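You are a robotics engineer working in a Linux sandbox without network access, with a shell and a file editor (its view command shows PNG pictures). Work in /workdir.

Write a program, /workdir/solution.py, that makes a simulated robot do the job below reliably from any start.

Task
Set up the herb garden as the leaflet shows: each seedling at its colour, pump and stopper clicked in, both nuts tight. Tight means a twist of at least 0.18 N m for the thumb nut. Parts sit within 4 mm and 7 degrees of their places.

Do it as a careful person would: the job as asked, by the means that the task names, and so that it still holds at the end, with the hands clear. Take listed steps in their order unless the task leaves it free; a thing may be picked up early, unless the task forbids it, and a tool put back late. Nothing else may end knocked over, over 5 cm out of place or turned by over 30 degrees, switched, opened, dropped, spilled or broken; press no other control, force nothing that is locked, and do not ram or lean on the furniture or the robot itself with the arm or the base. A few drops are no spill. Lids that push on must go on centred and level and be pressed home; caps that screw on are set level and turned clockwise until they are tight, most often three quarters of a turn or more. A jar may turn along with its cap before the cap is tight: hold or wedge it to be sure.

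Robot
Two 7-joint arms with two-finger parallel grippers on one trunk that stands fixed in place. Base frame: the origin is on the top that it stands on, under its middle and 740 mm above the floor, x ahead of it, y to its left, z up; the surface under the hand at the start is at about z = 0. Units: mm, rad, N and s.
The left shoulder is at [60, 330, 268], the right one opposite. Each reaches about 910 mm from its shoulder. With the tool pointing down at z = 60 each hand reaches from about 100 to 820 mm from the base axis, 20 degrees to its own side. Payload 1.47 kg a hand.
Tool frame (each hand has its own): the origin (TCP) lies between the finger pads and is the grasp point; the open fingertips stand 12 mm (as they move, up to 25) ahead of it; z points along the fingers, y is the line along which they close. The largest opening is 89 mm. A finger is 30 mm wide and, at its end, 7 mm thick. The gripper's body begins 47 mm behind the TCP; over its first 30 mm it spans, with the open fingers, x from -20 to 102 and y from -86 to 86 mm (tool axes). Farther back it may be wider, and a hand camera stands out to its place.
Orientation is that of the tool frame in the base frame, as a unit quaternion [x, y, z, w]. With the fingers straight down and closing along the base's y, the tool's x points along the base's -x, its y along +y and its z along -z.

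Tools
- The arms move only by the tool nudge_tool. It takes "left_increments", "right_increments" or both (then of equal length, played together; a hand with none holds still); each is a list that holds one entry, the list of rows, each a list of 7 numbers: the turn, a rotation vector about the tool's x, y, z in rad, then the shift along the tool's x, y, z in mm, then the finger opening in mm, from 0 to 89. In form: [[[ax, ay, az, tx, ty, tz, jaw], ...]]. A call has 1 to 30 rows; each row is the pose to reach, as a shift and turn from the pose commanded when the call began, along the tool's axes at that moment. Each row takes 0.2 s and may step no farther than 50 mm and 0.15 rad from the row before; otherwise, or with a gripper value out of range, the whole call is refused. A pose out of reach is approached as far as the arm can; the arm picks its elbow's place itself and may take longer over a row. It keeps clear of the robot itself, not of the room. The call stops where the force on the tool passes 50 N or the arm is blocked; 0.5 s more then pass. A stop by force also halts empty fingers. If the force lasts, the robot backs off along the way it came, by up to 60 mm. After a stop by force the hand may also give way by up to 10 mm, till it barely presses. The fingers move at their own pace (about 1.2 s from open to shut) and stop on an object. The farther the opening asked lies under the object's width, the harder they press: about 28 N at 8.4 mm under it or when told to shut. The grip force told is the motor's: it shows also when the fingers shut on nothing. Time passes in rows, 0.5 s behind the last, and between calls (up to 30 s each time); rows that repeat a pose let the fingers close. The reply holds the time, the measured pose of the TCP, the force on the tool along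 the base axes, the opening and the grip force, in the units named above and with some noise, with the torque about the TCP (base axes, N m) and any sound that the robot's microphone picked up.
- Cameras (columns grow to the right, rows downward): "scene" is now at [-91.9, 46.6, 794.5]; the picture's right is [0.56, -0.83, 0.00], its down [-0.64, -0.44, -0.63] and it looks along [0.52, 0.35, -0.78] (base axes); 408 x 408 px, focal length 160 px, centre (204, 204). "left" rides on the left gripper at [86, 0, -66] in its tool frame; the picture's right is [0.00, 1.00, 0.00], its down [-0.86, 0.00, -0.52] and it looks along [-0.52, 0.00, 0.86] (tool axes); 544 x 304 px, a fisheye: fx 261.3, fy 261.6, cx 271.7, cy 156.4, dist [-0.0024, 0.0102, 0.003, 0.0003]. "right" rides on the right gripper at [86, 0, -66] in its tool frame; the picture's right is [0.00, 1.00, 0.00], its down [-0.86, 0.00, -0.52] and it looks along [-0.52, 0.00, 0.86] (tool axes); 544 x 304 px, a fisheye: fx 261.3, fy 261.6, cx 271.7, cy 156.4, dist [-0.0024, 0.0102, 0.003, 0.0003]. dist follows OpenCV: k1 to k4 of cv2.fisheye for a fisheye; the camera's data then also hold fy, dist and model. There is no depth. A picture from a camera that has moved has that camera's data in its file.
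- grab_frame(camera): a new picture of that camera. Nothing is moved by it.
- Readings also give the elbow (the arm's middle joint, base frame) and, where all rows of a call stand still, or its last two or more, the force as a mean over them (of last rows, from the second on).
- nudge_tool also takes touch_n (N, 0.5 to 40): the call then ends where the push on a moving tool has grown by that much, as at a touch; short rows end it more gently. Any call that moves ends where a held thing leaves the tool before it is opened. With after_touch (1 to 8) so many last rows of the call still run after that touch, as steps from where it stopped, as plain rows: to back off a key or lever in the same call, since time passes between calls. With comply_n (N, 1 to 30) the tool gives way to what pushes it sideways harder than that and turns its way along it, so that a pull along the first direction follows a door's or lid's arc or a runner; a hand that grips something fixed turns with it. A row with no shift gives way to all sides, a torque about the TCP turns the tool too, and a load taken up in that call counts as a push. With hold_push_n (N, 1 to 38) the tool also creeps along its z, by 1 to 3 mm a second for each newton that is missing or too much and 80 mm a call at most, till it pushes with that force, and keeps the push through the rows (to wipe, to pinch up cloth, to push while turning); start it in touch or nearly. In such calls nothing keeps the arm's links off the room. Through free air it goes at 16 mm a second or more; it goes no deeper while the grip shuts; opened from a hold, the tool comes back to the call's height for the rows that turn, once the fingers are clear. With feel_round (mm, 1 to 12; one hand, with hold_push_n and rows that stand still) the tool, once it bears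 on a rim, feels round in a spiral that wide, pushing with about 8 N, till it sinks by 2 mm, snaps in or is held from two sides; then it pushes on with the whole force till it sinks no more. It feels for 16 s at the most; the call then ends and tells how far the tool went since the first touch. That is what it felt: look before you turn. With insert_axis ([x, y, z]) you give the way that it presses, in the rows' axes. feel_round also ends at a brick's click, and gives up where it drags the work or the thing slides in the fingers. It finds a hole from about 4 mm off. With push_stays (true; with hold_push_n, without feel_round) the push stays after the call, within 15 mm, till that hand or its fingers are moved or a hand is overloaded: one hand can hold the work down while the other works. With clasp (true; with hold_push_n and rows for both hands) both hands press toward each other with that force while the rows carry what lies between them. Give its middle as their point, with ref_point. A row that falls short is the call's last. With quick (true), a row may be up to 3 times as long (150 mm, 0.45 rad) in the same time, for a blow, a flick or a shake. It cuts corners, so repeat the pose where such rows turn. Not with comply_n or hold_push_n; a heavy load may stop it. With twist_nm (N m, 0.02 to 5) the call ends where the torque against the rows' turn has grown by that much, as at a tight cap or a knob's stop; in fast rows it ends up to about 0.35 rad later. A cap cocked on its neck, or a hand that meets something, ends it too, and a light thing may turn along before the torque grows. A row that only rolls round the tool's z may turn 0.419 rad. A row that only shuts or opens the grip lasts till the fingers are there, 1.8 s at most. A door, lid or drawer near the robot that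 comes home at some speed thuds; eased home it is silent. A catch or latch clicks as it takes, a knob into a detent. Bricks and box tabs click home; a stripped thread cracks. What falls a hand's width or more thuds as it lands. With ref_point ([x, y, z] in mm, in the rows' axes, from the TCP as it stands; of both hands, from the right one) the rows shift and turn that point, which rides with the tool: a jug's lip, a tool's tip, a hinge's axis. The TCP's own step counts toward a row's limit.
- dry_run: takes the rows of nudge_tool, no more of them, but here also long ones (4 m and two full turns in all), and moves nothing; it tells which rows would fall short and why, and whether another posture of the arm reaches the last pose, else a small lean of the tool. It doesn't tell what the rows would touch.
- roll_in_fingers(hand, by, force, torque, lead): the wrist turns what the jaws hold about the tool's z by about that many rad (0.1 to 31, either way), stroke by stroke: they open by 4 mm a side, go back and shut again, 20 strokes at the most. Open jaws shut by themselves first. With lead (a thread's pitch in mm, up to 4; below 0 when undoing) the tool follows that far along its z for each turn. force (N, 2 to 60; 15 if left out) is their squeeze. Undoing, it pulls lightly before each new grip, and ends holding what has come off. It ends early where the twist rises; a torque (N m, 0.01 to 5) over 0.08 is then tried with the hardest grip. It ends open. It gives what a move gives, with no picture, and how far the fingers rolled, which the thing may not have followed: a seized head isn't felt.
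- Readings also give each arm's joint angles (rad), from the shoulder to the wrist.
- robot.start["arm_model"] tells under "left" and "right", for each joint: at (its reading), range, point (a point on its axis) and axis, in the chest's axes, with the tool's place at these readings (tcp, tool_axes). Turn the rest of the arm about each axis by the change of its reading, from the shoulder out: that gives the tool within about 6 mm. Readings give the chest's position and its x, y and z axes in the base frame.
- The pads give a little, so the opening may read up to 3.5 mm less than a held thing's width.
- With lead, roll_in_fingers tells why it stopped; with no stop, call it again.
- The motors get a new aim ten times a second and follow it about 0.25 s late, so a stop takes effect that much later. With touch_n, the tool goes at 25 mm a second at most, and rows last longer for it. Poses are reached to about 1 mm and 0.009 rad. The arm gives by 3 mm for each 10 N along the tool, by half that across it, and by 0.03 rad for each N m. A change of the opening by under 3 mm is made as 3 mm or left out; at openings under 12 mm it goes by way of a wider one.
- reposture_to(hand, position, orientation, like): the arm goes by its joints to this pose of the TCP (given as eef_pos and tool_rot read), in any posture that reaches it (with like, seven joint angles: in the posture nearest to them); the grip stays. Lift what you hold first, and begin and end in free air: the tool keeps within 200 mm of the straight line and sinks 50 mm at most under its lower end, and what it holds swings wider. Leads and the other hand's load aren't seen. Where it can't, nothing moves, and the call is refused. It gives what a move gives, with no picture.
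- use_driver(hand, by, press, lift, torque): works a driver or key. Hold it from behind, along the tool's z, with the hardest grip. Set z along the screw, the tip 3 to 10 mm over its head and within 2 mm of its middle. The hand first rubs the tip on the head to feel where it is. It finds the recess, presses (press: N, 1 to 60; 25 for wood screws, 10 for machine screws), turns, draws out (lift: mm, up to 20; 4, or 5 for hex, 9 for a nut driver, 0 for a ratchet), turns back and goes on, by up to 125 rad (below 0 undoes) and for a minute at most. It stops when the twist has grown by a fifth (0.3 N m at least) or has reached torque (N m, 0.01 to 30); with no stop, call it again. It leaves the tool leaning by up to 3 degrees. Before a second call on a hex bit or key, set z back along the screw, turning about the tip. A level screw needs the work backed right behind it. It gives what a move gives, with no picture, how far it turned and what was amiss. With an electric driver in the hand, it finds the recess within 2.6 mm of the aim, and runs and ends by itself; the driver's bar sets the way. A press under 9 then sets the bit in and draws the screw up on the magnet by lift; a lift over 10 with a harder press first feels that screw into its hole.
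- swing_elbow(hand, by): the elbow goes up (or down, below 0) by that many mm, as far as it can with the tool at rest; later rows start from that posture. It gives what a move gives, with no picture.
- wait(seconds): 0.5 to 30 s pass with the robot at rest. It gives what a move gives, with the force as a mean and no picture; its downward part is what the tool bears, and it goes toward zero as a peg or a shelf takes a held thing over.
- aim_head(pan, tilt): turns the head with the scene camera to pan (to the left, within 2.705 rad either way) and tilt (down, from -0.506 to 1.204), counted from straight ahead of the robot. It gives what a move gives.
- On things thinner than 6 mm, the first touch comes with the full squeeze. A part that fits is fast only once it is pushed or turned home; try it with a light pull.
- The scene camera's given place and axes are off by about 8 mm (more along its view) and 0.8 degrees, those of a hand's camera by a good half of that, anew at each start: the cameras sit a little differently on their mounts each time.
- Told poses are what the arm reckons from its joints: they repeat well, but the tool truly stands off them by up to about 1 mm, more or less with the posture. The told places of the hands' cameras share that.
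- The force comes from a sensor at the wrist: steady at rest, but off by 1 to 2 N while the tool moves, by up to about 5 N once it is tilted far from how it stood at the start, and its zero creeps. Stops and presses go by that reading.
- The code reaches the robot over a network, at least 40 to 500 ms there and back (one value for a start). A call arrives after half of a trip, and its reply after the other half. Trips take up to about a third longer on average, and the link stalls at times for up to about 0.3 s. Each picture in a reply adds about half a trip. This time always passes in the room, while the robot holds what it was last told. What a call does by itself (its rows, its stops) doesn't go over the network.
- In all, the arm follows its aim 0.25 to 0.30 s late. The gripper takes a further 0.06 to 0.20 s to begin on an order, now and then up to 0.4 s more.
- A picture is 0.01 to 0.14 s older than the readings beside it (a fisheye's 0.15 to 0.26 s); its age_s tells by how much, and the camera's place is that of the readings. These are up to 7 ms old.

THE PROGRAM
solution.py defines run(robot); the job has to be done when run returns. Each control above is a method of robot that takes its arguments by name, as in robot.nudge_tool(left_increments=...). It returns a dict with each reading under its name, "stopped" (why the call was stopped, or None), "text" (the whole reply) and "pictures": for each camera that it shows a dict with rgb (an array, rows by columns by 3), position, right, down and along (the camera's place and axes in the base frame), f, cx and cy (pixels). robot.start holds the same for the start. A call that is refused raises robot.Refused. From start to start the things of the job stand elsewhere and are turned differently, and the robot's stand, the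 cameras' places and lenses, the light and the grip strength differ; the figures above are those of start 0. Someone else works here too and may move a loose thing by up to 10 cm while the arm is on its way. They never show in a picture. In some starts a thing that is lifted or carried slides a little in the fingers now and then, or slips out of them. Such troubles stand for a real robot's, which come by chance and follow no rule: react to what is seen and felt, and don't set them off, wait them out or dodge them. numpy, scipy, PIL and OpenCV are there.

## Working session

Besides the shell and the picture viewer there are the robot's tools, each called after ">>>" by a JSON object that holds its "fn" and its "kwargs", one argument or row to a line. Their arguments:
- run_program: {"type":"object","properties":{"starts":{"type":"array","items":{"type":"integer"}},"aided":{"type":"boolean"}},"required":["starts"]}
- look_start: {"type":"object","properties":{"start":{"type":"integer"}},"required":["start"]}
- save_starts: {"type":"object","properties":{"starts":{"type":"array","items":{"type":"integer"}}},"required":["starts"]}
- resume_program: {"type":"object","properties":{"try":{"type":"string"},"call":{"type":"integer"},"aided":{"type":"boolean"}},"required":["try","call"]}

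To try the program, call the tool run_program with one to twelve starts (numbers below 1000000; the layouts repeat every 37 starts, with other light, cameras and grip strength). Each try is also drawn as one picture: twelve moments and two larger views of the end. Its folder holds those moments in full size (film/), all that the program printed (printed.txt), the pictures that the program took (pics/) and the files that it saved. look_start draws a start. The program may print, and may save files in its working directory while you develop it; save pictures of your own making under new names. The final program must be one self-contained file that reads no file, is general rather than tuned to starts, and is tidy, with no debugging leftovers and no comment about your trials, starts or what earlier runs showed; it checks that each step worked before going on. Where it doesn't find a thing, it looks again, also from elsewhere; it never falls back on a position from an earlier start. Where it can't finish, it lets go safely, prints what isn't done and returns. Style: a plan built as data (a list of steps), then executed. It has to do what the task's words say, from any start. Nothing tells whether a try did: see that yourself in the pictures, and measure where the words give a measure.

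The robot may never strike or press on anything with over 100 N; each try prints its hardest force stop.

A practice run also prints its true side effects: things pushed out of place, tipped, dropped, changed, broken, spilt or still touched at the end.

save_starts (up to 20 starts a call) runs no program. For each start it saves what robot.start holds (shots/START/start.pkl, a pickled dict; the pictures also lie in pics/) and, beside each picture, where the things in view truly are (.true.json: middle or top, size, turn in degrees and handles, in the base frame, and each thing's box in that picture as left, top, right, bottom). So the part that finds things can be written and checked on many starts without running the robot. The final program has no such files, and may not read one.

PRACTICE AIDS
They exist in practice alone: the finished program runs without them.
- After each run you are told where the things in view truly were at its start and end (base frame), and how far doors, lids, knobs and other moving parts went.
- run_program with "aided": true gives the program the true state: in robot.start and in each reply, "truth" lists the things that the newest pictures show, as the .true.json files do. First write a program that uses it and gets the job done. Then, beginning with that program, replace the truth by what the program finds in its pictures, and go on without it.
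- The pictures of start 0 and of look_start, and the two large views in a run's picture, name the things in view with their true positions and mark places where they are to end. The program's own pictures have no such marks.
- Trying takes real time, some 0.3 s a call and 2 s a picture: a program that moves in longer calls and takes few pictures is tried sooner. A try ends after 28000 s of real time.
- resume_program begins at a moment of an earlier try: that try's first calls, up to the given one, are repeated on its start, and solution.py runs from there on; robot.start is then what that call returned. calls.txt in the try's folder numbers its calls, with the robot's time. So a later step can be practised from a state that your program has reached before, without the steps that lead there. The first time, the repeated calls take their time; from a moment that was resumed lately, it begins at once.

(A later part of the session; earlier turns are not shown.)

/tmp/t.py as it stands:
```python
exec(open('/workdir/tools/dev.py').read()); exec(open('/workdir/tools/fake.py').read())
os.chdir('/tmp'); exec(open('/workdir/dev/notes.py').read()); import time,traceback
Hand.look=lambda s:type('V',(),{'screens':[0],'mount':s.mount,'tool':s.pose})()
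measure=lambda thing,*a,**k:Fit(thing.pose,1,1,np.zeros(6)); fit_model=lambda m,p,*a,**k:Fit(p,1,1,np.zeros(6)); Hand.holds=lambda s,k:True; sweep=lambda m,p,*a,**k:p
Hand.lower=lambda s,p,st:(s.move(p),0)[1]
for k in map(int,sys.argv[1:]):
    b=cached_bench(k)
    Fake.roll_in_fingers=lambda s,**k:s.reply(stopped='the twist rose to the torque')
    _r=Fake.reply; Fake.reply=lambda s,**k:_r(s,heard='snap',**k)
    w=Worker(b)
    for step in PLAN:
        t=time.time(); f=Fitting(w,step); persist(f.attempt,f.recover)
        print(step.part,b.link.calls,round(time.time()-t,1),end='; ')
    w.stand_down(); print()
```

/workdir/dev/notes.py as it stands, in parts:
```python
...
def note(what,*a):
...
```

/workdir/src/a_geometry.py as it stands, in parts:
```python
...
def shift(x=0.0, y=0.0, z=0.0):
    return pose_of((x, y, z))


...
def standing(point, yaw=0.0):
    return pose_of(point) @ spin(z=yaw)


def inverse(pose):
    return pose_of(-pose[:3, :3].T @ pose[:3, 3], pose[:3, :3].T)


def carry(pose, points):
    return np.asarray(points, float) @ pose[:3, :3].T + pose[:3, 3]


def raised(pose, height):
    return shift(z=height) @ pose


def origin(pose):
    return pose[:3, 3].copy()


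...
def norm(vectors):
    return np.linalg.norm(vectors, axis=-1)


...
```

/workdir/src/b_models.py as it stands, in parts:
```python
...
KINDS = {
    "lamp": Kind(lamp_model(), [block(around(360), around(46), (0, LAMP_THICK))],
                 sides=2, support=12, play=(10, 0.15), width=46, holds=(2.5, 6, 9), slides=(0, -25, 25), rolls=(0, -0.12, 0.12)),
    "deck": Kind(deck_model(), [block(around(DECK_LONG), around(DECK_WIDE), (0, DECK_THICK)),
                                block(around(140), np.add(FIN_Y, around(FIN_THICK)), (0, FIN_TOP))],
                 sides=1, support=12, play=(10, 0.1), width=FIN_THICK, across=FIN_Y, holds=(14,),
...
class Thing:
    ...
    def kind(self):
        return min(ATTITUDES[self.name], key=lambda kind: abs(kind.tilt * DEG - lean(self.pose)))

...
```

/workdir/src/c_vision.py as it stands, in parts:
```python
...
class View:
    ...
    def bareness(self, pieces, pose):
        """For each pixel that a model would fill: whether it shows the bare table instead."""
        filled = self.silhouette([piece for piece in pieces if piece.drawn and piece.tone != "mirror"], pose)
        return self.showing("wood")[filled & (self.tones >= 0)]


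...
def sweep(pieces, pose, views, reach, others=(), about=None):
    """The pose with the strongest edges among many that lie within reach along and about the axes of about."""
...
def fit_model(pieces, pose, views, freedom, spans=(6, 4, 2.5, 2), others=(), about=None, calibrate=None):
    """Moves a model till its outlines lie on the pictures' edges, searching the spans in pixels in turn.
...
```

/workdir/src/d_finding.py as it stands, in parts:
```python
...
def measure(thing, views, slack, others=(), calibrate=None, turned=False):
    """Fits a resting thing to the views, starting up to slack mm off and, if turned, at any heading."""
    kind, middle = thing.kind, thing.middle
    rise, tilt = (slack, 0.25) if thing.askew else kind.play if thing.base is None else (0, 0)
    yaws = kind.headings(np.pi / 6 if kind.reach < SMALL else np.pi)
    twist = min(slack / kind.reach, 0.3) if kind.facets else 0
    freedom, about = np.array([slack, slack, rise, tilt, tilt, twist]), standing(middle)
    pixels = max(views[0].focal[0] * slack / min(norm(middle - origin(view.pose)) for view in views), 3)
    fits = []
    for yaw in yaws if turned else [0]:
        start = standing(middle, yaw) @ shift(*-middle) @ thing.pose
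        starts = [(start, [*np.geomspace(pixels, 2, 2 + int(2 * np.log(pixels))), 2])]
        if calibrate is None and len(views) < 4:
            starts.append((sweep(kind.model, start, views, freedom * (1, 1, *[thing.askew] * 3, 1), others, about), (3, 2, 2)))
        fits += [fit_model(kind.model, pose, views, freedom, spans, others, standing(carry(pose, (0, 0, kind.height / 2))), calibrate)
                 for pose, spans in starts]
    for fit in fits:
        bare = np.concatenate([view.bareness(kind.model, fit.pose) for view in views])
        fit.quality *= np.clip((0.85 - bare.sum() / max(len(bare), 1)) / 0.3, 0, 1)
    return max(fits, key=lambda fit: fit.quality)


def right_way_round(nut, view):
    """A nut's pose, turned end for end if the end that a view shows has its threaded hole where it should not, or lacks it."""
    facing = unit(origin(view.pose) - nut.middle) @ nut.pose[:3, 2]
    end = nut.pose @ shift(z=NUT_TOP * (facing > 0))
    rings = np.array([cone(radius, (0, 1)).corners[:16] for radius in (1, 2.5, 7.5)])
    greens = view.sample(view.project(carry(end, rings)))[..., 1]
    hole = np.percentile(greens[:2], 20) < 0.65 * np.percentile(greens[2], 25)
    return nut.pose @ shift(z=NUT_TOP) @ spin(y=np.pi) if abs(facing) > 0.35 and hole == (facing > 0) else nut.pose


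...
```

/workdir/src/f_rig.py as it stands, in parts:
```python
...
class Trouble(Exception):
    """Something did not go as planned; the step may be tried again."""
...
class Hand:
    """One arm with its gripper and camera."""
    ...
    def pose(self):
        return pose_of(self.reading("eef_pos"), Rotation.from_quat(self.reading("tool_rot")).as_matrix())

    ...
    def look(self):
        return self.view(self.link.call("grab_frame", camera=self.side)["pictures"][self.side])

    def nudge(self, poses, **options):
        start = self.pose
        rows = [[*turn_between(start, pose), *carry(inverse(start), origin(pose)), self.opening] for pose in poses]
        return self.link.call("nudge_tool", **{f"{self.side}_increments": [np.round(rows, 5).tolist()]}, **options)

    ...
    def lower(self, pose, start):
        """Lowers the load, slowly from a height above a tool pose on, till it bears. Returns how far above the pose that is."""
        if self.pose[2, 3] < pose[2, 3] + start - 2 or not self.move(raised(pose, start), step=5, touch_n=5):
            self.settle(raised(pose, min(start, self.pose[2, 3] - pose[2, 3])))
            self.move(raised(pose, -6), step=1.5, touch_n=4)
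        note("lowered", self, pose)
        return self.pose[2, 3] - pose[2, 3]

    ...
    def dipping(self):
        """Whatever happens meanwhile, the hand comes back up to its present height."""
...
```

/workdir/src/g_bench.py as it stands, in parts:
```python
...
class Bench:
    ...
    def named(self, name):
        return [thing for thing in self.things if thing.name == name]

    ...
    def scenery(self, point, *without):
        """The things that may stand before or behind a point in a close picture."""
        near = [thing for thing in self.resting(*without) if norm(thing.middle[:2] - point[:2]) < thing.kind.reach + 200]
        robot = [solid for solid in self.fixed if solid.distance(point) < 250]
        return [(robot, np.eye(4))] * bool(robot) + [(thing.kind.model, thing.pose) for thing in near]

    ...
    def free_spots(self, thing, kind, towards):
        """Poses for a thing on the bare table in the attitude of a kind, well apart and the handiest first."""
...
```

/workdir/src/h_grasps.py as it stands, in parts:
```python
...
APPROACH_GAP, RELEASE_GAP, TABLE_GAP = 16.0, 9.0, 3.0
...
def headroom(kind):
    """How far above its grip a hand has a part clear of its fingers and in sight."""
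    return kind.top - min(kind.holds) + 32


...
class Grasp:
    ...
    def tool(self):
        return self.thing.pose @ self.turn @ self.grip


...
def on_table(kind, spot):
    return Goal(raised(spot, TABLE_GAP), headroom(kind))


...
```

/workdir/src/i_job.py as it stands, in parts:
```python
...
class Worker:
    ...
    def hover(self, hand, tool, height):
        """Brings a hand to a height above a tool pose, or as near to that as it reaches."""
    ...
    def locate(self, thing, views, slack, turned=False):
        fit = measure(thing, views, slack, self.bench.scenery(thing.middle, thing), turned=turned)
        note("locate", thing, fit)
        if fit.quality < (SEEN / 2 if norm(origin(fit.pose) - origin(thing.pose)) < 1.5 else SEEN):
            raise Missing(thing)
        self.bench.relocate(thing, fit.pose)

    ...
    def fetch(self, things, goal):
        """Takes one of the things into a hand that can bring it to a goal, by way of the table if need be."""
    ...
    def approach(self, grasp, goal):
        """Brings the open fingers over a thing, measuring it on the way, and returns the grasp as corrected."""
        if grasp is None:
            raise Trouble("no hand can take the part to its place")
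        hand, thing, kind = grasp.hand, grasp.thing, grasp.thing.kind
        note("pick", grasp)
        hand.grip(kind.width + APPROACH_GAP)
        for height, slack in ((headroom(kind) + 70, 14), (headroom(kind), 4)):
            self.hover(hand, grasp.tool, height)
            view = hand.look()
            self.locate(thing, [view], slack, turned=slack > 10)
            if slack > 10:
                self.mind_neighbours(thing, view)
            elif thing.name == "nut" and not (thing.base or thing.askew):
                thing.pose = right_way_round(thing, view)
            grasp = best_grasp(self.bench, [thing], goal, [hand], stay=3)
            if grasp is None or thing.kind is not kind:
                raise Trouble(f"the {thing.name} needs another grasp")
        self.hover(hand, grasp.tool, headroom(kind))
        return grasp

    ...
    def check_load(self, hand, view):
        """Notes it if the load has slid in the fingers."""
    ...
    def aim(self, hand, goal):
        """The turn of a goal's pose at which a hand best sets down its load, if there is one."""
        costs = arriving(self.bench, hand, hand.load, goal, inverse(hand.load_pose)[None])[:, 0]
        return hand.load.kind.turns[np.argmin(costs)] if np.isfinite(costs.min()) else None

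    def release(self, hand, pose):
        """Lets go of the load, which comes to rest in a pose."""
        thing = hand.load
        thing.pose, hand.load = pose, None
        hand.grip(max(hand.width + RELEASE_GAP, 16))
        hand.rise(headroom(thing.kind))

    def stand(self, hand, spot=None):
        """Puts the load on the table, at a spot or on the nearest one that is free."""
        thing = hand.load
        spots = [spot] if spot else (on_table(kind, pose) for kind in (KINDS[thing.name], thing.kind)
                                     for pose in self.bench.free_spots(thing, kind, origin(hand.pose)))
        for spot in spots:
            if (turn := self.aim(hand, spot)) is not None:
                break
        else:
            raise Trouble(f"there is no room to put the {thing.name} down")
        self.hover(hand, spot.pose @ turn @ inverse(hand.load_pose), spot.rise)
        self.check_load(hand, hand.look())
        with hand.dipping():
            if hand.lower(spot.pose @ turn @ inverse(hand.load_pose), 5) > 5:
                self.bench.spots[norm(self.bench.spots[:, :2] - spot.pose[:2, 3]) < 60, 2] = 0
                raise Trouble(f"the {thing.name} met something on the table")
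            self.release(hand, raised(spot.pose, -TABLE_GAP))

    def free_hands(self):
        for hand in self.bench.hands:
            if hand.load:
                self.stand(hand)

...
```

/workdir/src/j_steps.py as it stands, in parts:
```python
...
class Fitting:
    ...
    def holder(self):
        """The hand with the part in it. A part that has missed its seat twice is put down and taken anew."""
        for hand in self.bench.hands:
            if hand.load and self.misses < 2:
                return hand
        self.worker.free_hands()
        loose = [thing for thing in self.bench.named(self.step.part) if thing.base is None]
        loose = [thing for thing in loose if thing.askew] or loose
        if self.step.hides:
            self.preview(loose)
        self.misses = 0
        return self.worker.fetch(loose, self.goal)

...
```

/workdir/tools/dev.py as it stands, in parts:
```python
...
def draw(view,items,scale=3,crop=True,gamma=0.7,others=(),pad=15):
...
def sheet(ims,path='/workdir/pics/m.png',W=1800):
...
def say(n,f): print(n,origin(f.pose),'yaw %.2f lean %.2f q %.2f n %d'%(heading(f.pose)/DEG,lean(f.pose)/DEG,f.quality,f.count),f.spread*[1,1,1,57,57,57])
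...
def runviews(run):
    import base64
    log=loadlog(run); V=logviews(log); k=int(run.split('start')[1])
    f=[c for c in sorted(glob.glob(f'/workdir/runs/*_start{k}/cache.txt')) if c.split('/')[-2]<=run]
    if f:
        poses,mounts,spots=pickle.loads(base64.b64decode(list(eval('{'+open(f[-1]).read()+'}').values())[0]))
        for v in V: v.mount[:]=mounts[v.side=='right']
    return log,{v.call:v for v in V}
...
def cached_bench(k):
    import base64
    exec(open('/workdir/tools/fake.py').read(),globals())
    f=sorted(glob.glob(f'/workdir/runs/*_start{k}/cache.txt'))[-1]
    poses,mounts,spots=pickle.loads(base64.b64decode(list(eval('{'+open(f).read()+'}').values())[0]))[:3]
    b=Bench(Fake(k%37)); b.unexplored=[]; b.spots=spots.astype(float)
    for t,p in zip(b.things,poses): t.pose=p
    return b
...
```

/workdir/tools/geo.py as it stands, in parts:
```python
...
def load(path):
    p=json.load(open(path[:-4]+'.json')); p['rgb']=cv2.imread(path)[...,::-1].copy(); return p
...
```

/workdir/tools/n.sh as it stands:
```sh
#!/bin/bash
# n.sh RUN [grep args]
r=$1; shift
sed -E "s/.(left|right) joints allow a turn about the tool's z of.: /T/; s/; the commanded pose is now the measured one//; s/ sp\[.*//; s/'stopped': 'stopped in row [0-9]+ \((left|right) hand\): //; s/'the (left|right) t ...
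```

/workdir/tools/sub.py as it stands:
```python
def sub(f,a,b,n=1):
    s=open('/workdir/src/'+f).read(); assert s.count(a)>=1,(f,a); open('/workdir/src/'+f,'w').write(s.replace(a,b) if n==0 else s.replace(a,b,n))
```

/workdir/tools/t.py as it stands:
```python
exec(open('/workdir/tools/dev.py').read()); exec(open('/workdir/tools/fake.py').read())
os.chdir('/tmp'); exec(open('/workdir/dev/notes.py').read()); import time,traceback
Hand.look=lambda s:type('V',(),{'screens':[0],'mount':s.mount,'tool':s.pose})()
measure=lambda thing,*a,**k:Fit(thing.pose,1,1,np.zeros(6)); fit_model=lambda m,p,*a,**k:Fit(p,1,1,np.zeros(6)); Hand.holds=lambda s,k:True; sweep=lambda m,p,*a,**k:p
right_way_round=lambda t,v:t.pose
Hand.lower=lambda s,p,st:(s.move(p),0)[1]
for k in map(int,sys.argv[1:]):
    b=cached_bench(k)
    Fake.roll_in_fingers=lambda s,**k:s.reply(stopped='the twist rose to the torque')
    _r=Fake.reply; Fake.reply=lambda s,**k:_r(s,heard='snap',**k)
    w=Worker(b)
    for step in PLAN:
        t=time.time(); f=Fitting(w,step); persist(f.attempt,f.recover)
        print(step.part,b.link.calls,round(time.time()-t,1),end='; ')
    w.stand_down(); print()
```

```bash
cd /workdir; tools/n.sh 024_start8 | head -34; echo; tools/n.sh 024_start9 | head -24; echo;  tools/n.sh 024_start13 | head -26; echo; tools/n.sh 024_start14 | head -14
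```

```text
 115   248 STEP pump
 115   248 pick pump left c8.8 pitch 60 at [214.8 -88.0 16.8]
 128   299 locate pump q0.73 n96 [-0.0 -0.8 34.7][-179.8 -0.0 -0.0] at [182.6 -75.0 16.8] T[-10.8 5.0 0.2]t90
 128   299 locate stopper q0.86 n33 [-0.8 -1.2 0.0][0.0 0.0 -9.0] at [196.9 -1.3 0.0]
 128   299 locate thyme q0.77 n105 [-0.2 -1.1 -0.4] at [287.5 -121.7 0.2] T[-0.5 0.7 -0.2]t0
 128   299 locate basket q0.97 n88 [-0.8 -0.9 0.0] at [349.3 -82.1 0.0] T[0.7 0.1 0.5]t0
 128   299 locate basket q0.95 n126 [-1.0 -0.7 0.0] at [167.5 -157.2 0.0] T[-0.5 0.2 0.5]t0
 132   307 locate pump q0.81 n87 [0.0 -0.4 -0.4][-0.7 0.0 -0.0] at [182.4 -74.4 16.8] T[-10.4 4.7 0.2]t90
 135   315 gripped left p[213.7 -88.3 30.5] F[-0.4 -0.1 0.3] M[-0.02 -0.04 -0.01] w34.0 g25.3 off[-0.2 0.1 0.2] 
 140   325 load pump q0.62 n171 [1.2 -1.1 -1.8][0.0 -0.3 0.0] T[0.4 -0.9 -11.4]t180
 140   325 load pump q0.36 n112 [2.4 -0.4 -0.1][0.0 -1.7 0.0] T[0.4 -0.9 -11.4]t180
 141   330 lowered left p[138.8 -79.9 45.5] F[-0.1 0.5 0.0] M[-0.08 0.06 0.05] w34.0 g25.5 off[0.6 0.1 8.2] 
 142   332 TROUBLE the pump met something on the table
 142   332 TROUBLE the pump cannot reach its place as it is held
 144   334 TROUBLE reposture_to was refused: it found no way there; nothing moved
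 147   339 load pump q0.58 n171 [1.2 -1.1 -1.6][0.0 -0.5 0.0] T[0.4 -0.2 -11.1]t180
 147   339 load pump q0.55 n172 [0.6 -0.4 -0.5][-0.0 1.0 -0.0] T[0.4 -0.2 -11.1]t180
 148   343 lowered left p[266.8 -17.1 45.7] F[0.0 0.7 0.4] M[-0.09 0.01 0.08] w34.0 g25.3 off[0.0 0.0 8.4] 
 149   346 TROUBLE the pump met something on the table
 152   350 load pump q0.58 n169 [1.6 -0.7 -2.3][0.0 -0.7 0.0] T[0.2 -0.1 -11.3]t180
 152   350 load pump q0.57 n171 [1.3 -0.1 -1.0][-0.0 0.4 -0.0] T[0.2 -0.1 -11.3]t180
 153   355 lowered left p[74.4 -87.6 45.4] F[0.0 0.7 0.4] M[-0.06 -0.01 0.07] w34.0 g25.4 off[0.2 -1.1 8.1] 
 154   357 TROUBLE the pump met something on the table
 157   361 load pump q0.62 n171 [0.9 -0.9 -1.5][0.0 -0.2 0.0] T[-0.3 0.2 -10.9]t180
 157   361 load pump q0.61 n172 [0.8 -0.5 -0.9][-0.0 0.4 -0.0] T[-0.3 0.2 -10.9]t180
 158   365 lowered left p[70.5 -138.5 45.1] F[-0.5 0.8 0.0] M[-0.10 -0.01 0.09] w34.0 g26.0 off[0.4 -1.2 7.8] 
 159   368 TROUBLE the pump met something on the table
 162   372 load pump q0.62 n170 [1.3 -1.1 -1.9][0.0 -0.5 0.0] T[0.1 -0.4 -10.5]t180
 162   372 load pump q0.52 n172 [1.2 -0.4 -0.3][-0.0 0.5 -0.0] T[0.1 -0.4 -10.5]t180
 163   376 lowered left p[10.5 -118.3 45.4] F[0.1 1.0 0.4] M[-0.08 0.04 0.12] w34.0 g25.4 off[0.6 -0.3 8.1] 
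 164   379 TROUBLE the pump met something on the table
 169   388 load pump q0.62 n171 [0.7 -1.0 -1.1][0.0 -0.2 0.0] T[-0.2 -0.1 -10.4]t180
 169   388 load pump q0.57 n170 [0.5 -0.5 -1.5][0.0 -0.1 0.0] T[-0.2 -0.1 -10.4]t180
 170   393 lowered left p[34.6 -199.8 44.9] F[-0.7 0.9 0.2] M[-0.14 -0.04 0.12] w34.0 g25.3 off[-0.1 -1.0 7.6] 

  85   188 STEP pump
  85   188 pick pump left c5.8 pitch 50 at [233.7 135.0 16.8]
  96   232 locate pump q0.97 n60 [-0.0 -0.2 34.8][-179.3 -0.0 -0.0] at [202.7 119.0 16.8] T[-9.1 -4.7 0.2]t90
  96   232 locate mint q0.93 n103 [-2.5 0.8 -0.5] at [332.9 87.3 1.4] T[1.1 0.7 -1.4]t0
  96   232 locate nut q0.85 n69 [-0.1 -0.1 0.0] at [335.6 176.7 0.0] T[0.4 0.3 0.5]t0
 100   239 locate pump q0.59 n113 [0.0 -0.3 0.2][0.7 0.0 0.0] at [202.8 119.4 16.8] T[-9.0 -5.3 0.2]t90
 103   248 gripped left p[227.3 131.9 28.9] F[-0.4 -0.2 0.3] M[0.05 -0.07 0.02] w34.1 g24.6 off[-0.1 -0.8 -0.0] 
 108   258 load pump q0.31 n98 [0.3 0.3 -0.3][0.0 0.1 0.0] T[0.4 -0.3 -10.9]t180
 108   258 load pump q0.46 n73 [6.1 0.4 3.8][0.0 12.0 0.0] T[0.4 -0.3 -10.9]t180
 109   262 lowered left p[208.4 41.1 38.2] F[0.3 -0.3 0.7] M[0.09 0.05 0.06] w34.1 g24.8 off[-0.5 -0.2 7.7] 
 110   265 TROUBLE the pump met something on the table
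 110   265 TROUBLE the pump cannot reach its place as it is held
 113   269 load pump q0.29 n98 [0.1 0.1 -0.1][0.0 0.1 0.0] T[0.2 -0.3 -10.7]t179
 113   269 load pump q0.64 n84 [2.3 0.5 2.0][0.0 7.0 0.0] T[0.2 -0.3 -10.7]t179
 114   273 lowered left p[270.6 144.6 39.7] F[0.3 -0.2 0.9] M[0.11 0.05 0.07] w34.1 g25.1 off[-0.4 0.0 10.2] 
 115   276 TROUBLE the pump met something on the table
 119   282 load pump q0.31 n74 [-0.1 -0.2 0.0][-0.0 -0.1 -0.0] T[-3.0 -0.3 -12.5]t173
 119   282 load pump q0.59 n66 [5.9 -0.0 2.5][0.0 1.3 0.0] T[-3.0 -0.3 -12.5]t173
 120   286 lowered left p[84.9 115.9 39.8] F[0.5 0.2 1.0] M[0.05 0.04 0.00] w34.1 g24.8 off[1.0 -0.6 12.8] 
 121   289 TROUBLE the pump met something on the table
 124   293 load pump q0.27 n44 [-0.1 -0.0 0.1] T[-8.9 -0.3 -15.4]t171
 124   293 load pump q0.40 n56 [-4.6 0.3 1.7][0.0 13.4 0.0] T[-8.9 -0.3 -15.4]t171
 125   297 lowered left p[115.8 21.0 39.9] F[0.4 -0.3 0.8] M[0.09 -0.01 -0.03] w34.1 g24.3 off[-0.3 0.5 12.9] 
 126   300 TROUBLE the pump met something on the table

 108   218 STEP pump
 108   218 pick pump left c3.8 pitch 120 at [208.5 303.0 16.8]
 122   271 locate pump q0.89 n88 [0.0 0.2 0.4][0.1 0.0 0.0] at [208.1 303.1 16.8] T[1.8 0.5 0.2]t90
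 122   271 locate basket q0.94 n106 [-1.0 -0.3 0.0] at [157.4 401.7 0.0] T[1.6 0.3 0.5]t0
 122   271 locate basket q0.91 n85 [-0.1 0.7 0.0] at [96.6 198.8 0.0] T[0.4 -0.8 0.5]t0
 124   276 locate pump q0.89 n116 [0.0 0.1 0.3][0.4 0.0 0.0] at [207.7 303.0 16.8] T[2.1 0.7 0.2]t90
 127   283 gripped left p[197.4 298.4 31.1] F[0.1 0.5 0.3] M[-0.03 0.06 0.05] w34.0 g24.6 off[0.1 0.2 0.8] 
 133   293 load pump q0.80 n83 [0.1 -0.7 0.3][0.0 0.2 0.0] T[0.3 -0.1 -2.2]t90
 133   293 load pump q0.88 n94 [1.3 -0.5 -2.2][-0.0 -1.7 -0.0] T[0.3 -0.1 -2.2]t90
 134   296 lowered left p[245.9 122.7 54.7] F[0.7 -0.5 0.6] M[0.06 0.07 0.03] w34.0 g25.2 off[0.4 -1.0 20.6] 
 135   299 TROUBLE the pump met something on the table
 135   299 TROUBLE the pump cannot reach its place as it is held
 139   304 load pump q0.19 n80 [0.6 0.3 1.1] T[1.3 -0.7 -1.1]t91
 139   304 load pump q0.67 n35 [0.1 0.4 2.9][-0.0 -3.7 -0.0] T[1.3 -0.7 -1.1]t91
 143   312 lowered left p[203.7 194.4 29.5] F[-0.6 -0.1 2.3] M[-0.05 0.08 0.07] w34.0 g25.7 off[-0.5 -0.0 -5.0] 
 146   318 pick pump right c2.3 pitch 110 at [211.7 194.9 16.8]
 161   373 locate pump q0.76 n89 [0.0 -0.4 -2.0][-0.9 0.0 -0.0] at [213.6 194.4 16.8] T[2.4 0.2 0.2]t90
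 161   373 locate basket q0.97 n92 [-0.9 0.0 0.0] at [95.7 198.8 0.0] T[1.3 -0.8 0.5]t0
 163   379 locate pump q0.77 n114 [0.0 0.2 0.7][-0.7 0.0 -0.0] at [212.9 194.6 16.8] T[3.1 -0.3 0.2]t90
 166   386 gripped right p[199.3 194.4 30.0] F[-0.1 -0.6 0.0] M[0.07 -0.01 -0.03] w33.5 g24.1 off[-0.1 -0.6 0.3] 
 173   398 load pump q0.80 n70 [0.1 0.9 -0.0][-0.0 -0.3 0.0] T[0.1 -0.0 -2.2]t90
 173   398 load pump q0.57 n66 [-5.4 0.1 6.5][0.0 6.3 -0.0] T[0.1 -0.0 -2.2]t90
 177   407 lowered right p[148.6 130.9 29.9] F[0.3 0.7 0.6] M[-0.09 0.06 0.01] w33.5 g24.0 off[0.2 0.6 -3.1] 
 180   412 pick pump right c4.6 pitch 40 at [134.8 130.3 16.8]
 186   424 locate pump q0.82 n83 [0.0 -2.2 -2.9][-0.7 0.0 -0.0] at [131.9 132.5 16.8] T[0.1 1.8 0.2]t90
 186   424 locate basket q0.68 n70 [1.0 -2.4 0.0] at [96.8 196.4 0.0] T[0.2 1.6 0.5]t0

  92   208 STEP pump
  92   208 pick pump left c6.2 pitch 40 at [288.5 397.9 16.8]
  97   236 locate pump q0.83 n85 [0.0 0.4 0.0][0.2 0.0 0.0] at [288.2 398.0 16.8] T[-0.2 1.5 0.2]t90
  97   236 locate basket q0.85 n80 [-0.3 -0.4 0.0] at [307.0 446.3 0.0] T[-0.0 1.7 0.5]t0
  99   241 locate pump q0.77 n112 [0.0 -0.5 -0.1][-0.8 0.0 -0.0] at [288.6 398.0 16.8] T[-0.4 1.4 0.2]t90
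 102   248 gripped left p[282.7 371.1 29.2] F[-1.4 1.3 0.0] M[-0.14 -0.17 -0.21] w34.0 g24.9 off[0.5 0.3 0.3] 
 105   252 TROUBLE reposture_to was refused: it found no way there; nothing moved
 105   252 TROUBLE the pump cannot reach its place as it is held
 109   257 load pump q0.37 n97 [0.6 -0.1 -0.5][0.0 0.1 0.0] T[0.5 0.6 -0.8]t0
 109   257 load pump q0.46 n98 [-1.9 -0.2 -0.6][0.0 2.1 0.0] T[0.5 0.6 -0.8]t0
 113   266 lowered left p[278.7 317.8 28.8] F[1.0 -1.3 1.2] M[0.15 0.08 -0.12] w34.0 g24.5 off[-0.3 0.4 -1.8] 
 115   269 pick pump left c2.5 pitch 20 at [270.2 308.7 0.0]
 120   274 locate pump q0.90 n102 [0.3 -0.5 0.0] at [270.5 308.1 0.0] T[-0.5 0.9 0.0]t0
 122   279 locate pump q0.82 n133 [-0.2 -0.3 0.0] at [270.3 307.8 0.0] T[-0.3 1.2 0.0]t0
```

```bash
cd /workdir; cat > /tmp/a.py <<'E'
exec(open('/workdir/tools/dev.py').read())
ims=[]
for k,c in ((8,128),(9,96)):
    log,V=runviews(f'024_start{k}'); b=cached_bench(k); t=b.named('pump')[0]; P=t.pose.copy()
    for yaw in (0,np.pi):
        t.pose=standing(carry(P,(0,0,23)),yaw)@shift(*-carry(P,(0,0,23)))@P
        f=measure(t,[V[c]],14,b.scenery(t.middle,t)); say(c,f); ims.append(draw(V[c],[(t.kind.model,f.pose)],4,pad=20))
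sheet(ims)
E
python3 /tmp/a.py; for k in 11 12 13 14; do echo == $k; tools/n.sh 024_start$k -E "TROUB|press|rolled|felt" | cut -c1-175; done
```

```text
128 [214.13 -88.6   16.79] yaw -23.64 lean 90.00 q 0.72 n 110 [0.22 0.15 0.   0.   0.   0.55]
128 [182.62 -74.96  16.79] yaw 156.82 lean 90.00 q 0.73 n 96 [0.22 0.18 0.   0.   0.   0.66]
96 [233.31 134.97  16.79] yaw 27.45 lean 90.00 q 0.97 n 59 [0.28 0.21 0.   0.   0.   0.78]
96 [202.72 119.04  16.79] yaw -152.45 lean 90.00 q 0.97 n 60 [0.26 0.17 0.   0.   0.   0.76]
== 11
 127   288 press right p[306.4 113.0 50.4] F[0.3 -1.4 -0.8] M[-0.04 -0.05 -0.01] w33.9 g24.9 off[0.0 0.0 1.8] False
 128   289 press right p[306.4 113.4 49.7] F[-0.9 -3.6 4.6] M[-0.05 0.00 0.01] w33.9 g24.5 off[0.0 0.0 1.1] False
 129   290 press right p[306.5 113.3 49.5] F[-1.6 -4.6 10.8] M[-0.12 0.02 0.02] w33.9 g25.0 off[0.0 0.0 0.9] False
 130   292 press right p[306.8 113.4 49.4] F[-1.7 -6.7 16.2] M[-0.13 0.02 0.00] w33.9 g24.7 off[0.0 0.0 0.8] False
 131   293 press right p[306.9 113.3 48.9] F[-3.8 -7.9 22.0] M[-0.20 0.05 -0.04] w33.9 g24.6 off[0.0 0.0 0.3] True
 195   407 TROUBLE the stopper is not where it was
 247   502 press right p[304.4 110.0 99.4] F[-1.2 -2.3 5.7] M[-0.03 -0.14 0.02] w8.2 g28.0 off[0.0 0.0 1.3] False
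 248   503 press right p[304.3 109.8 98.2] F[-3.0 -3.8 11.3] M[-0.10 -0.07 0.01] w8.2 g27.8 off[0.0 0.0 0.1] True
 644  1317 rolled left p[289.7 393.8 245.2] F[-0.4 0.8 0.1] M[-0.13 -0.06 0.00] w41.7 g0.0 off {'fingers rolled': 14.992, 'strokes': 6}
 645  1380 rolled left p[290.2 394.1 242.4] F[-0.4 0.6 -0.2] M[-0.11 -0.05 0.00] w41.7 g0.2 off {'fingers rolled': 14.992, 'strokes': 7}
 646  1418 rolled left p[289.9 394.1 242.1] F[-0.3 0.7 -0.3] M[-0.12 -0.04 -0.01] w42.1 g0.1 off {'stopped': 'the twist at the wrist rose to the torque asked for', 'fingers ro
 670  1469 felt left p[305.5 65.7 244.5] F[-0.1 1.0 0.7] M[-0.14 -0.06 0.00] w27.7 g26.2 off {SANK', T[3.84, -4.014], went: [-1.1, 4.2, -8.1], 'stopped in row 2 (left hand)': 
 681  1541 rolled left p[305.5 65.1 244.7] F[-0.2 1.0 -0.2] M[-0.16 -0.02 0.00] w41.7 g0.0 off {'fingers rolled': 14.992, 'strokes': 6}
 682  1604 rolled left p[307.1 64.2 242.7] F[-0.1 1.3 -0.5] M[-0.20 -0.01 -0.01] w41.3 g0.2 off {'fingers rolled': 14.992, 'strokes': 6}
 683  1644 rolled left p[307.6 65.3 241.8] F[-0.2 1.1 -0.4] M[-0.18 -0.01 0.00] w41.7 g0.1 off {'stopped': 'the twist at the wrist rose to the torque asked for', 'fingers roll
== 12
 123   247 press right p[312.3 129.8 48.9] F[-1.6 -2.5 6.8] M[-0.14 -0.04 0.04] w34.0 g24.6 off[0.0 0.0 1.0] False
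 124   248 press right p[312.8 130.3 48.9] F[-2.5 -4.2 12.2] M[-0.23 -0.01 0.06] w34.0 g24.1 off[0.0 0.0 1.0] False
 125   250 press right p[312.7 130.2 47.9] F[-3.8 -6.4 18.0] M[-0.24 0.01 0.03] w34.0 g24.4 off True
 199   372 press right p[308.3 129.7 99.4] F[-1.3 -1.9 6.4] M[-0.12 0.02 0.03] w7.9 g28.4 off[0.0 0.0 1.1] False
 200   373 press right p[308.6 129.9 99.3] F[-2.0 -3.2 13.0] M[-0.18 0.05 0.03] w7.9 g28.2 off[0.0 0.0 1.0] False
 201   374 press right p[308.6 129.8 99.2] F[-2.0 -4.5 18.0] M[-0.24 0.04 0.02] w7.9 g28.1 off[0.0 0.0 0.9] False
 202   376 press right p[308.7 129.5 98.3] F[-3.2 -7.2 23.9] M[-0.38 0.13 0.03] w7.9 g27.9 off True
 217   405 TROUBLE the basket is not where it was
 630  1193 rolled left p[334.8 412.8 245.1] F[0.0 0.2 0.2] M[-0.03 -0.02 -0.04] w41.6 g0.0 off {'fingers rolled': 14.992, 'strokes': 6}
 631  1255 rolled left p[334.9 412.7 241.3] F[0.0 0.0 0.1] M[0.00 -0.02 -0.04] w41.2 g0.1 off {'fingers rolled': 14.992, 'strokes': 7}
 632  1294 rolled left p[335.3 412.5 239.6] F[-0.1 0.0 0.1] M[0.01 -0.03 -0.04] w41.6 g0.0 off {'stopped': 'the twist at the wrist rose to the torque asked for', 'fingers roll
 667  1402 rolled left p[305.0 84.5 244.6] F[-0.1 0.0 0.0] M[0.01 -0.03 -0.04] w41.9 g0.1 off {'fingers rolled': 14.992, 'strokes': 6}
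 668  1465 rolled left p[305.2 86.3 241.3] F[-0.3 -0.2 -0.1] M[0.04 -0.05 -0.05] w41.9 g0.1 off {'fingers rolled': 14.992, 'strokes': 6}
 669  1504 rolled left p[304.8 86.6 239.4] F[-0.3 0.0 -0.1] M[0.01 -0.06 -0.06] w41.9 g0.0 off {'stopped': 'the twist at the wrist rose to the torque asked for', 'fingers roll
== 13
 135   299 TROUBLE the pump met something on the table
 135   299 TROUBLE the pump cannot reach its place as it is held
 234   517 press left p[90.0 548.6 50.9] F[-1.2 -1.3 9.2] M[-0.13 0.04 0.06] w33.5 g24.5 off[0.0 0.0 1.2] False
 235   518 press left p[89.9 548.8 50.7] F[-2.5 -5.4 22.1] M[-0.28 0.11 0.05] w33.5 g24.3 off[0.0 0.0 1.0] False
 236   520 press left p[90.1 548.4 49.8] F[-3.9 -5.6 28.5] M[-0.28 0.09 0.08] w33.5 g24.7 off[0.0 0.0 0.1] True
 302   628 felt left p[86.7 550.3 99.2] F[-0.8 0.1 0.8] M[-0.10 -0.08 0.07] w8.1 g28.1 off {SANK', T[6.283, -1.745], went: [0.2, -0.4, -0.8], 'heard': 'snap', 'stopped in row 
 671  1342 rolled left p[43.3 531.5 244.7] F[-0.9 -0.2 0.3] M[0.02 -0.14 0.02] w40.5 g0.0 off {'fingers rolled': 14.992, 'strokes': 6}
 672  1404 rolled left p[43.8 532.6 241.4] F[-0.9 -0.2 0.1] M[0.02 -0.13 0.03] w39.7 g0.0 off {'fingers rolled': 14.992, 'strokes': 7}
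 673  1442 rolled left p[43.2 532.3 240.3] F[-0.7 -0.4 0.2] M[0.05 -0.12 0.01] w40.0 g0.1 off {'stopped': 'the twist at the wrist rose to the torque asked for', 'fingers rolle
 706  1550 rolled left p[343.9 662.1 245.5] F[-0.8 -0.3 0.3] M[0.04 -0.13 0.01] w42.1 g0.0 off {'fingers rolled': 14.992, 'strokes': 6}
 707  1613 rolled left p[344.3 662.3 242.5] F[-0.9 -0.3 0.2] M[0.04 -0.14 0.02] w42.1 g0.0 off {'fingers rolled': 14.992, 'strokes': 6}
 708  1660 rolled left p[344.6 663.0 241.6] F[-0.7 -0.5 0.0] M[0.07 -0.13 0.03] w42.1 g0.1 off {'stopped': 'the twist at the wrist rose to the torque asked for', 'fingers roll
== 14
 105   252 TROUBLE reposture_to was refused: it found no way there; nothing moved
 105   252 TROUBLE the pump cannot reach its place as it is held
 139   307 press left p[11.0 581.5 50.6] F[0.0 -3.1 9.7] M[-0.01 0.09 -0.03] w34.0 g25.6 off[0.0 0.0 1.1] False
 140   308 press left p[11.5 580.9 49.3] F[-0.9 -5.7 19.2] M[0.01 0.09 -0.03] w34.0 g25.2 off[0.0 0.0 -0.2] True
 206   412 press left p[8.4 581.9 99.1] F[-0.3 -1.9 8.0] M[-0.13 0.03 0.03] w7.9 g27.7 off[0.0 0.0 1.3] False
 207   414 press left p[8.1 582.7 99.0] F[-0.3 -4.8 17.4] M[-0.21 0.09 0.03] w7.9 g28.4 off[0.0 0.0 1.2] False
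 208   415 press left p[8.1 582.8 98.9] F[0.0 -6.7 24.1] M[-0.26 0.14 0.04] w7.9 g28.2 off[0.0 0.0 1.1] False
 209   416 press left p[8.1 582.5 98.1] F[-0.3 -11.1 32.9] M[-0.34 0.13 0.04] w7.9 g28.0 off[0.0 0.0 0.3] True
 572  1100 rolled left p[266.1 696.6 245.1] F[0.1 0.8 0.3] M[-0.10 0.00 0.00] w41.9 g0.0 off {'fingers rolled': 14.992, 'strokes': 6}
 573  1164 rolled left p[265.5 696.7 241.9] F[0.5 0.9 0.5] M[-0.12 0.04 0.01] w41.9 g0.1 off {'fingers rolled': 14.992, 'strokes': 7}
 574  1202 rolled left p[265.9 696.8 240.3] F[0.6 0.6 0.6] M[-0.08 0.08 0.01] w41.9 g0.2 off {'stopped': 'the twist at the wrist rose to the torque asked for', 'fingers rolled
 609  1311 rolled left p[-35.0 561.8 245.0] F[0.4 0.6 0.5] M[-0.07 0.06 0.00] w41.6 g0.1 off {'fingers rolled': 14.992, 'strokes': 6}
 610  1373 rolled left p[-34.5 560.9 242.2] F[0.7 0.8 0.5] M[-0.10 0.10 0.00] w41.6 g0.0 off {'fingers rolled': 14.992, 'strokes': 7}
 611  1412 rolled left p[-34.3 561.7 240.3] F[0.5 0.6 0.6] M[-0.07 0.07 0.00] w41.9 g0.1 off {'stopped': 'the twist at the wrist rose to the torque asked for', 'fingers rolled
```

View /workdir/pics/m.png

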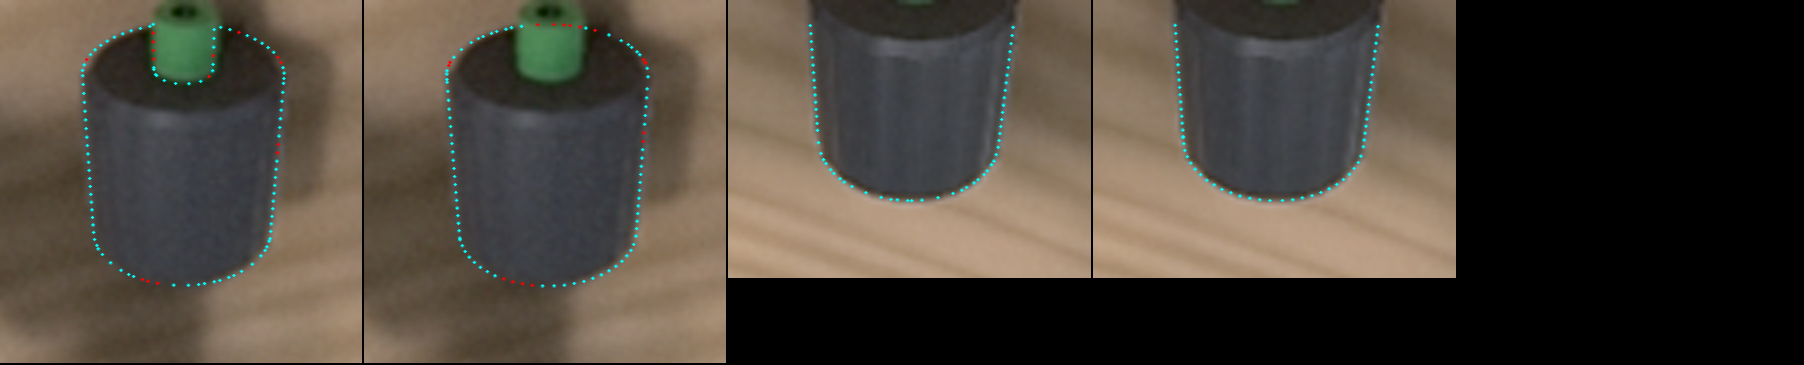

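```bash
cd /workdir; cat > /tmp/e.py <<'E'
exec(open('/workdir/tools/sub.py').read())
f='d_finding.py'
s=open('/workdir/src/'+f).read()
a=s.index('    fits = []\n    for yaw in yaws if turned'); b=s.index('def right_way_round(')
s=s[:a]+'''    fits = []
    for yaw in yaws if turned else [0]:
        start = standing(middle, yaw) @ shift(*-middle) @ thing.pose
        starts = [(start, [*np.geomspace(pixels, 2, 2 + int(2 * np.log(pixels))), 2])]
        if calibrate is None and len(views) < 4:
            starts.append((sweep(kind.model, start, views, freedom * (1, 1, *[thing.askew] * 3, 1), others, about), (3, 2, 2)))
        fits += [fit_model(kind.model, pose, views, freedom, spans, others, standing(carry(pose, (0, 0, kind.height / 2))), calibrate)
                 for pose, spans in starts]
    for fit in fits:
        bare = np.concatenate([view.bareness(kind.model, fit.pose) for view in views])
        fit.quality *= np.clip((0.85 - bare.sum() / max(len(bare), 1)) / 0.3, 0, 1)
    doubt = 0.12 if len(views) == 1 else 0
    return max(fits, key=lambda fit: fit.quality * fit.count ** 0.3 * (1 - doubt * (fit.pose[:3, 2] @ thing.pose[:3, 2] < 0)))


'''+s[b:]
open('/workdir/src/'+f,'w').write(s)
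f='i_job.py'
sub(f,'''        for height, slack in ((headroom(kind) + 70, 14), (headroom(kind), 4)):
            self.hover(hand, grasp.tool, height)
            view = hand.look()
            self.locate(thing, [view], slack, turned=slack > 10)
''','''        in_sight = np.clip(65 / max(-grasp.tool[2, 0], 0.1), headroom(kind), headroom(kind) + 70)
        for height, slack in ((in_sight, 14), (headroom(kind), 4)):
            self.hover(hand, grasp.tool, height)
            view = hand.look()
            try:
                self.locate(thing, [view], slack, turned=slack > 10)
            except Missing:
                hand.setbacks.append(grasp.tool)
                raise
''')
s=open('/workdir/src/'+f).read()
a=s.index('    def stand(self'); b=s.index('    def free_hands(')
s=s[:a]+'''    def stand(self, hand, *spots):
        """Puts the load on the table, at a spot if one is given. If something is in the way, it tries one more."""
        bench, thing = self.bench, hand.load
        for last_try in (False, True):
            spots = itertools.chain(spots, (on_table(kind, pose) for kind in (KINDS[thing.name], thing.kind)
                                            for pose in bench.free_spots(thing, kind, origin(hand.pose))))
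            for spot in spots:
                if (turn := self.aim(hand, spot)) is not None:
                    break
            else:
                raise Trouble(f"there is no room to put the {thing.name} down")
            self.hover(hand, spot.pose @ turn @ inverse(hand.load_pose), spot.rise)
            self.check_load(hand, hand.look())
            with hand.dipping():
                if hand.lower(spot.pose @ turn @ inverse(hand.load_pose), 5) < 5 or last_try:
                    return self.release(hand, raised(spot.pose, -TABLE_GAP))
            bench.spots[norm(bench.spots[:, :2] - spot.pose[:2, 3]) < 60, 2] = 0
            spots = ()

'''+s[b:]
open('/workdir/src/'+f,'w').write(s)
sub('j_steps.py','''        self.misses = 0
        return self.worker.fetch(loose, self.goal)''','''        self.misses = 2
        hand, self.misses = self.worker.fetch(loose, self.goal), 0
        return hand''')
E
python3 /tmp/e.py
cat > dev/chaos.py <<'E'
import zlib
_rng=[None]; _left={}
_reposture=Hand.reposture
def _rep(self,pose,posture):
    _reposture(self,pose,posture)
    L=self.link
    if _rng[0] is None:
        _rng[0]=np.random.default_rng(zlib.crc32(str(L.robot.start['right_eef_pos']).encode())+SEED)
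        _left.update({n:1 for n in _rng[0].choice(VICTIMS,DROPS,replace=False)})
    if self.load and _left.get(self.load.name) and _rng[0].random()<0.6:
        _left[self.load.name]-=1; o=self.opening
        self.opening=self.width+12; self.nudge([self.pose]*3); self.opening=o; self.nudge([self.pose]*8)
        note('CHAOS',self.load.name,origin(self.pose)); print('chaos',self.load.name,origin(self.pose).round())
        raise Trouble('the held thing left the tool')
Hand.reposture=_rep
VICTIMS=['pump','stopper','basket','basil','sage','post','nut']; DROPS=3; SEED=0
E
python3 tools/t.py 8 2>&1 | tail -3; python3 tools/build.py dev/notes.py dev/quick.py dev/chaos.py dev/record.py
```

```text
pump 37 11.2; deck 63 1.2; stopper 81 0.4; basket 102 3.1; basket 123 2.5; basket 147 2.3; basket 180 1.8; basil 199 1.2; thyme 217 1.5; mint 238 1.5; sage 256 1.7; post 277 0.7; post 296 0.6; lamp 319 3.2; nut 357 20.6; nut 406 8.6; 
```

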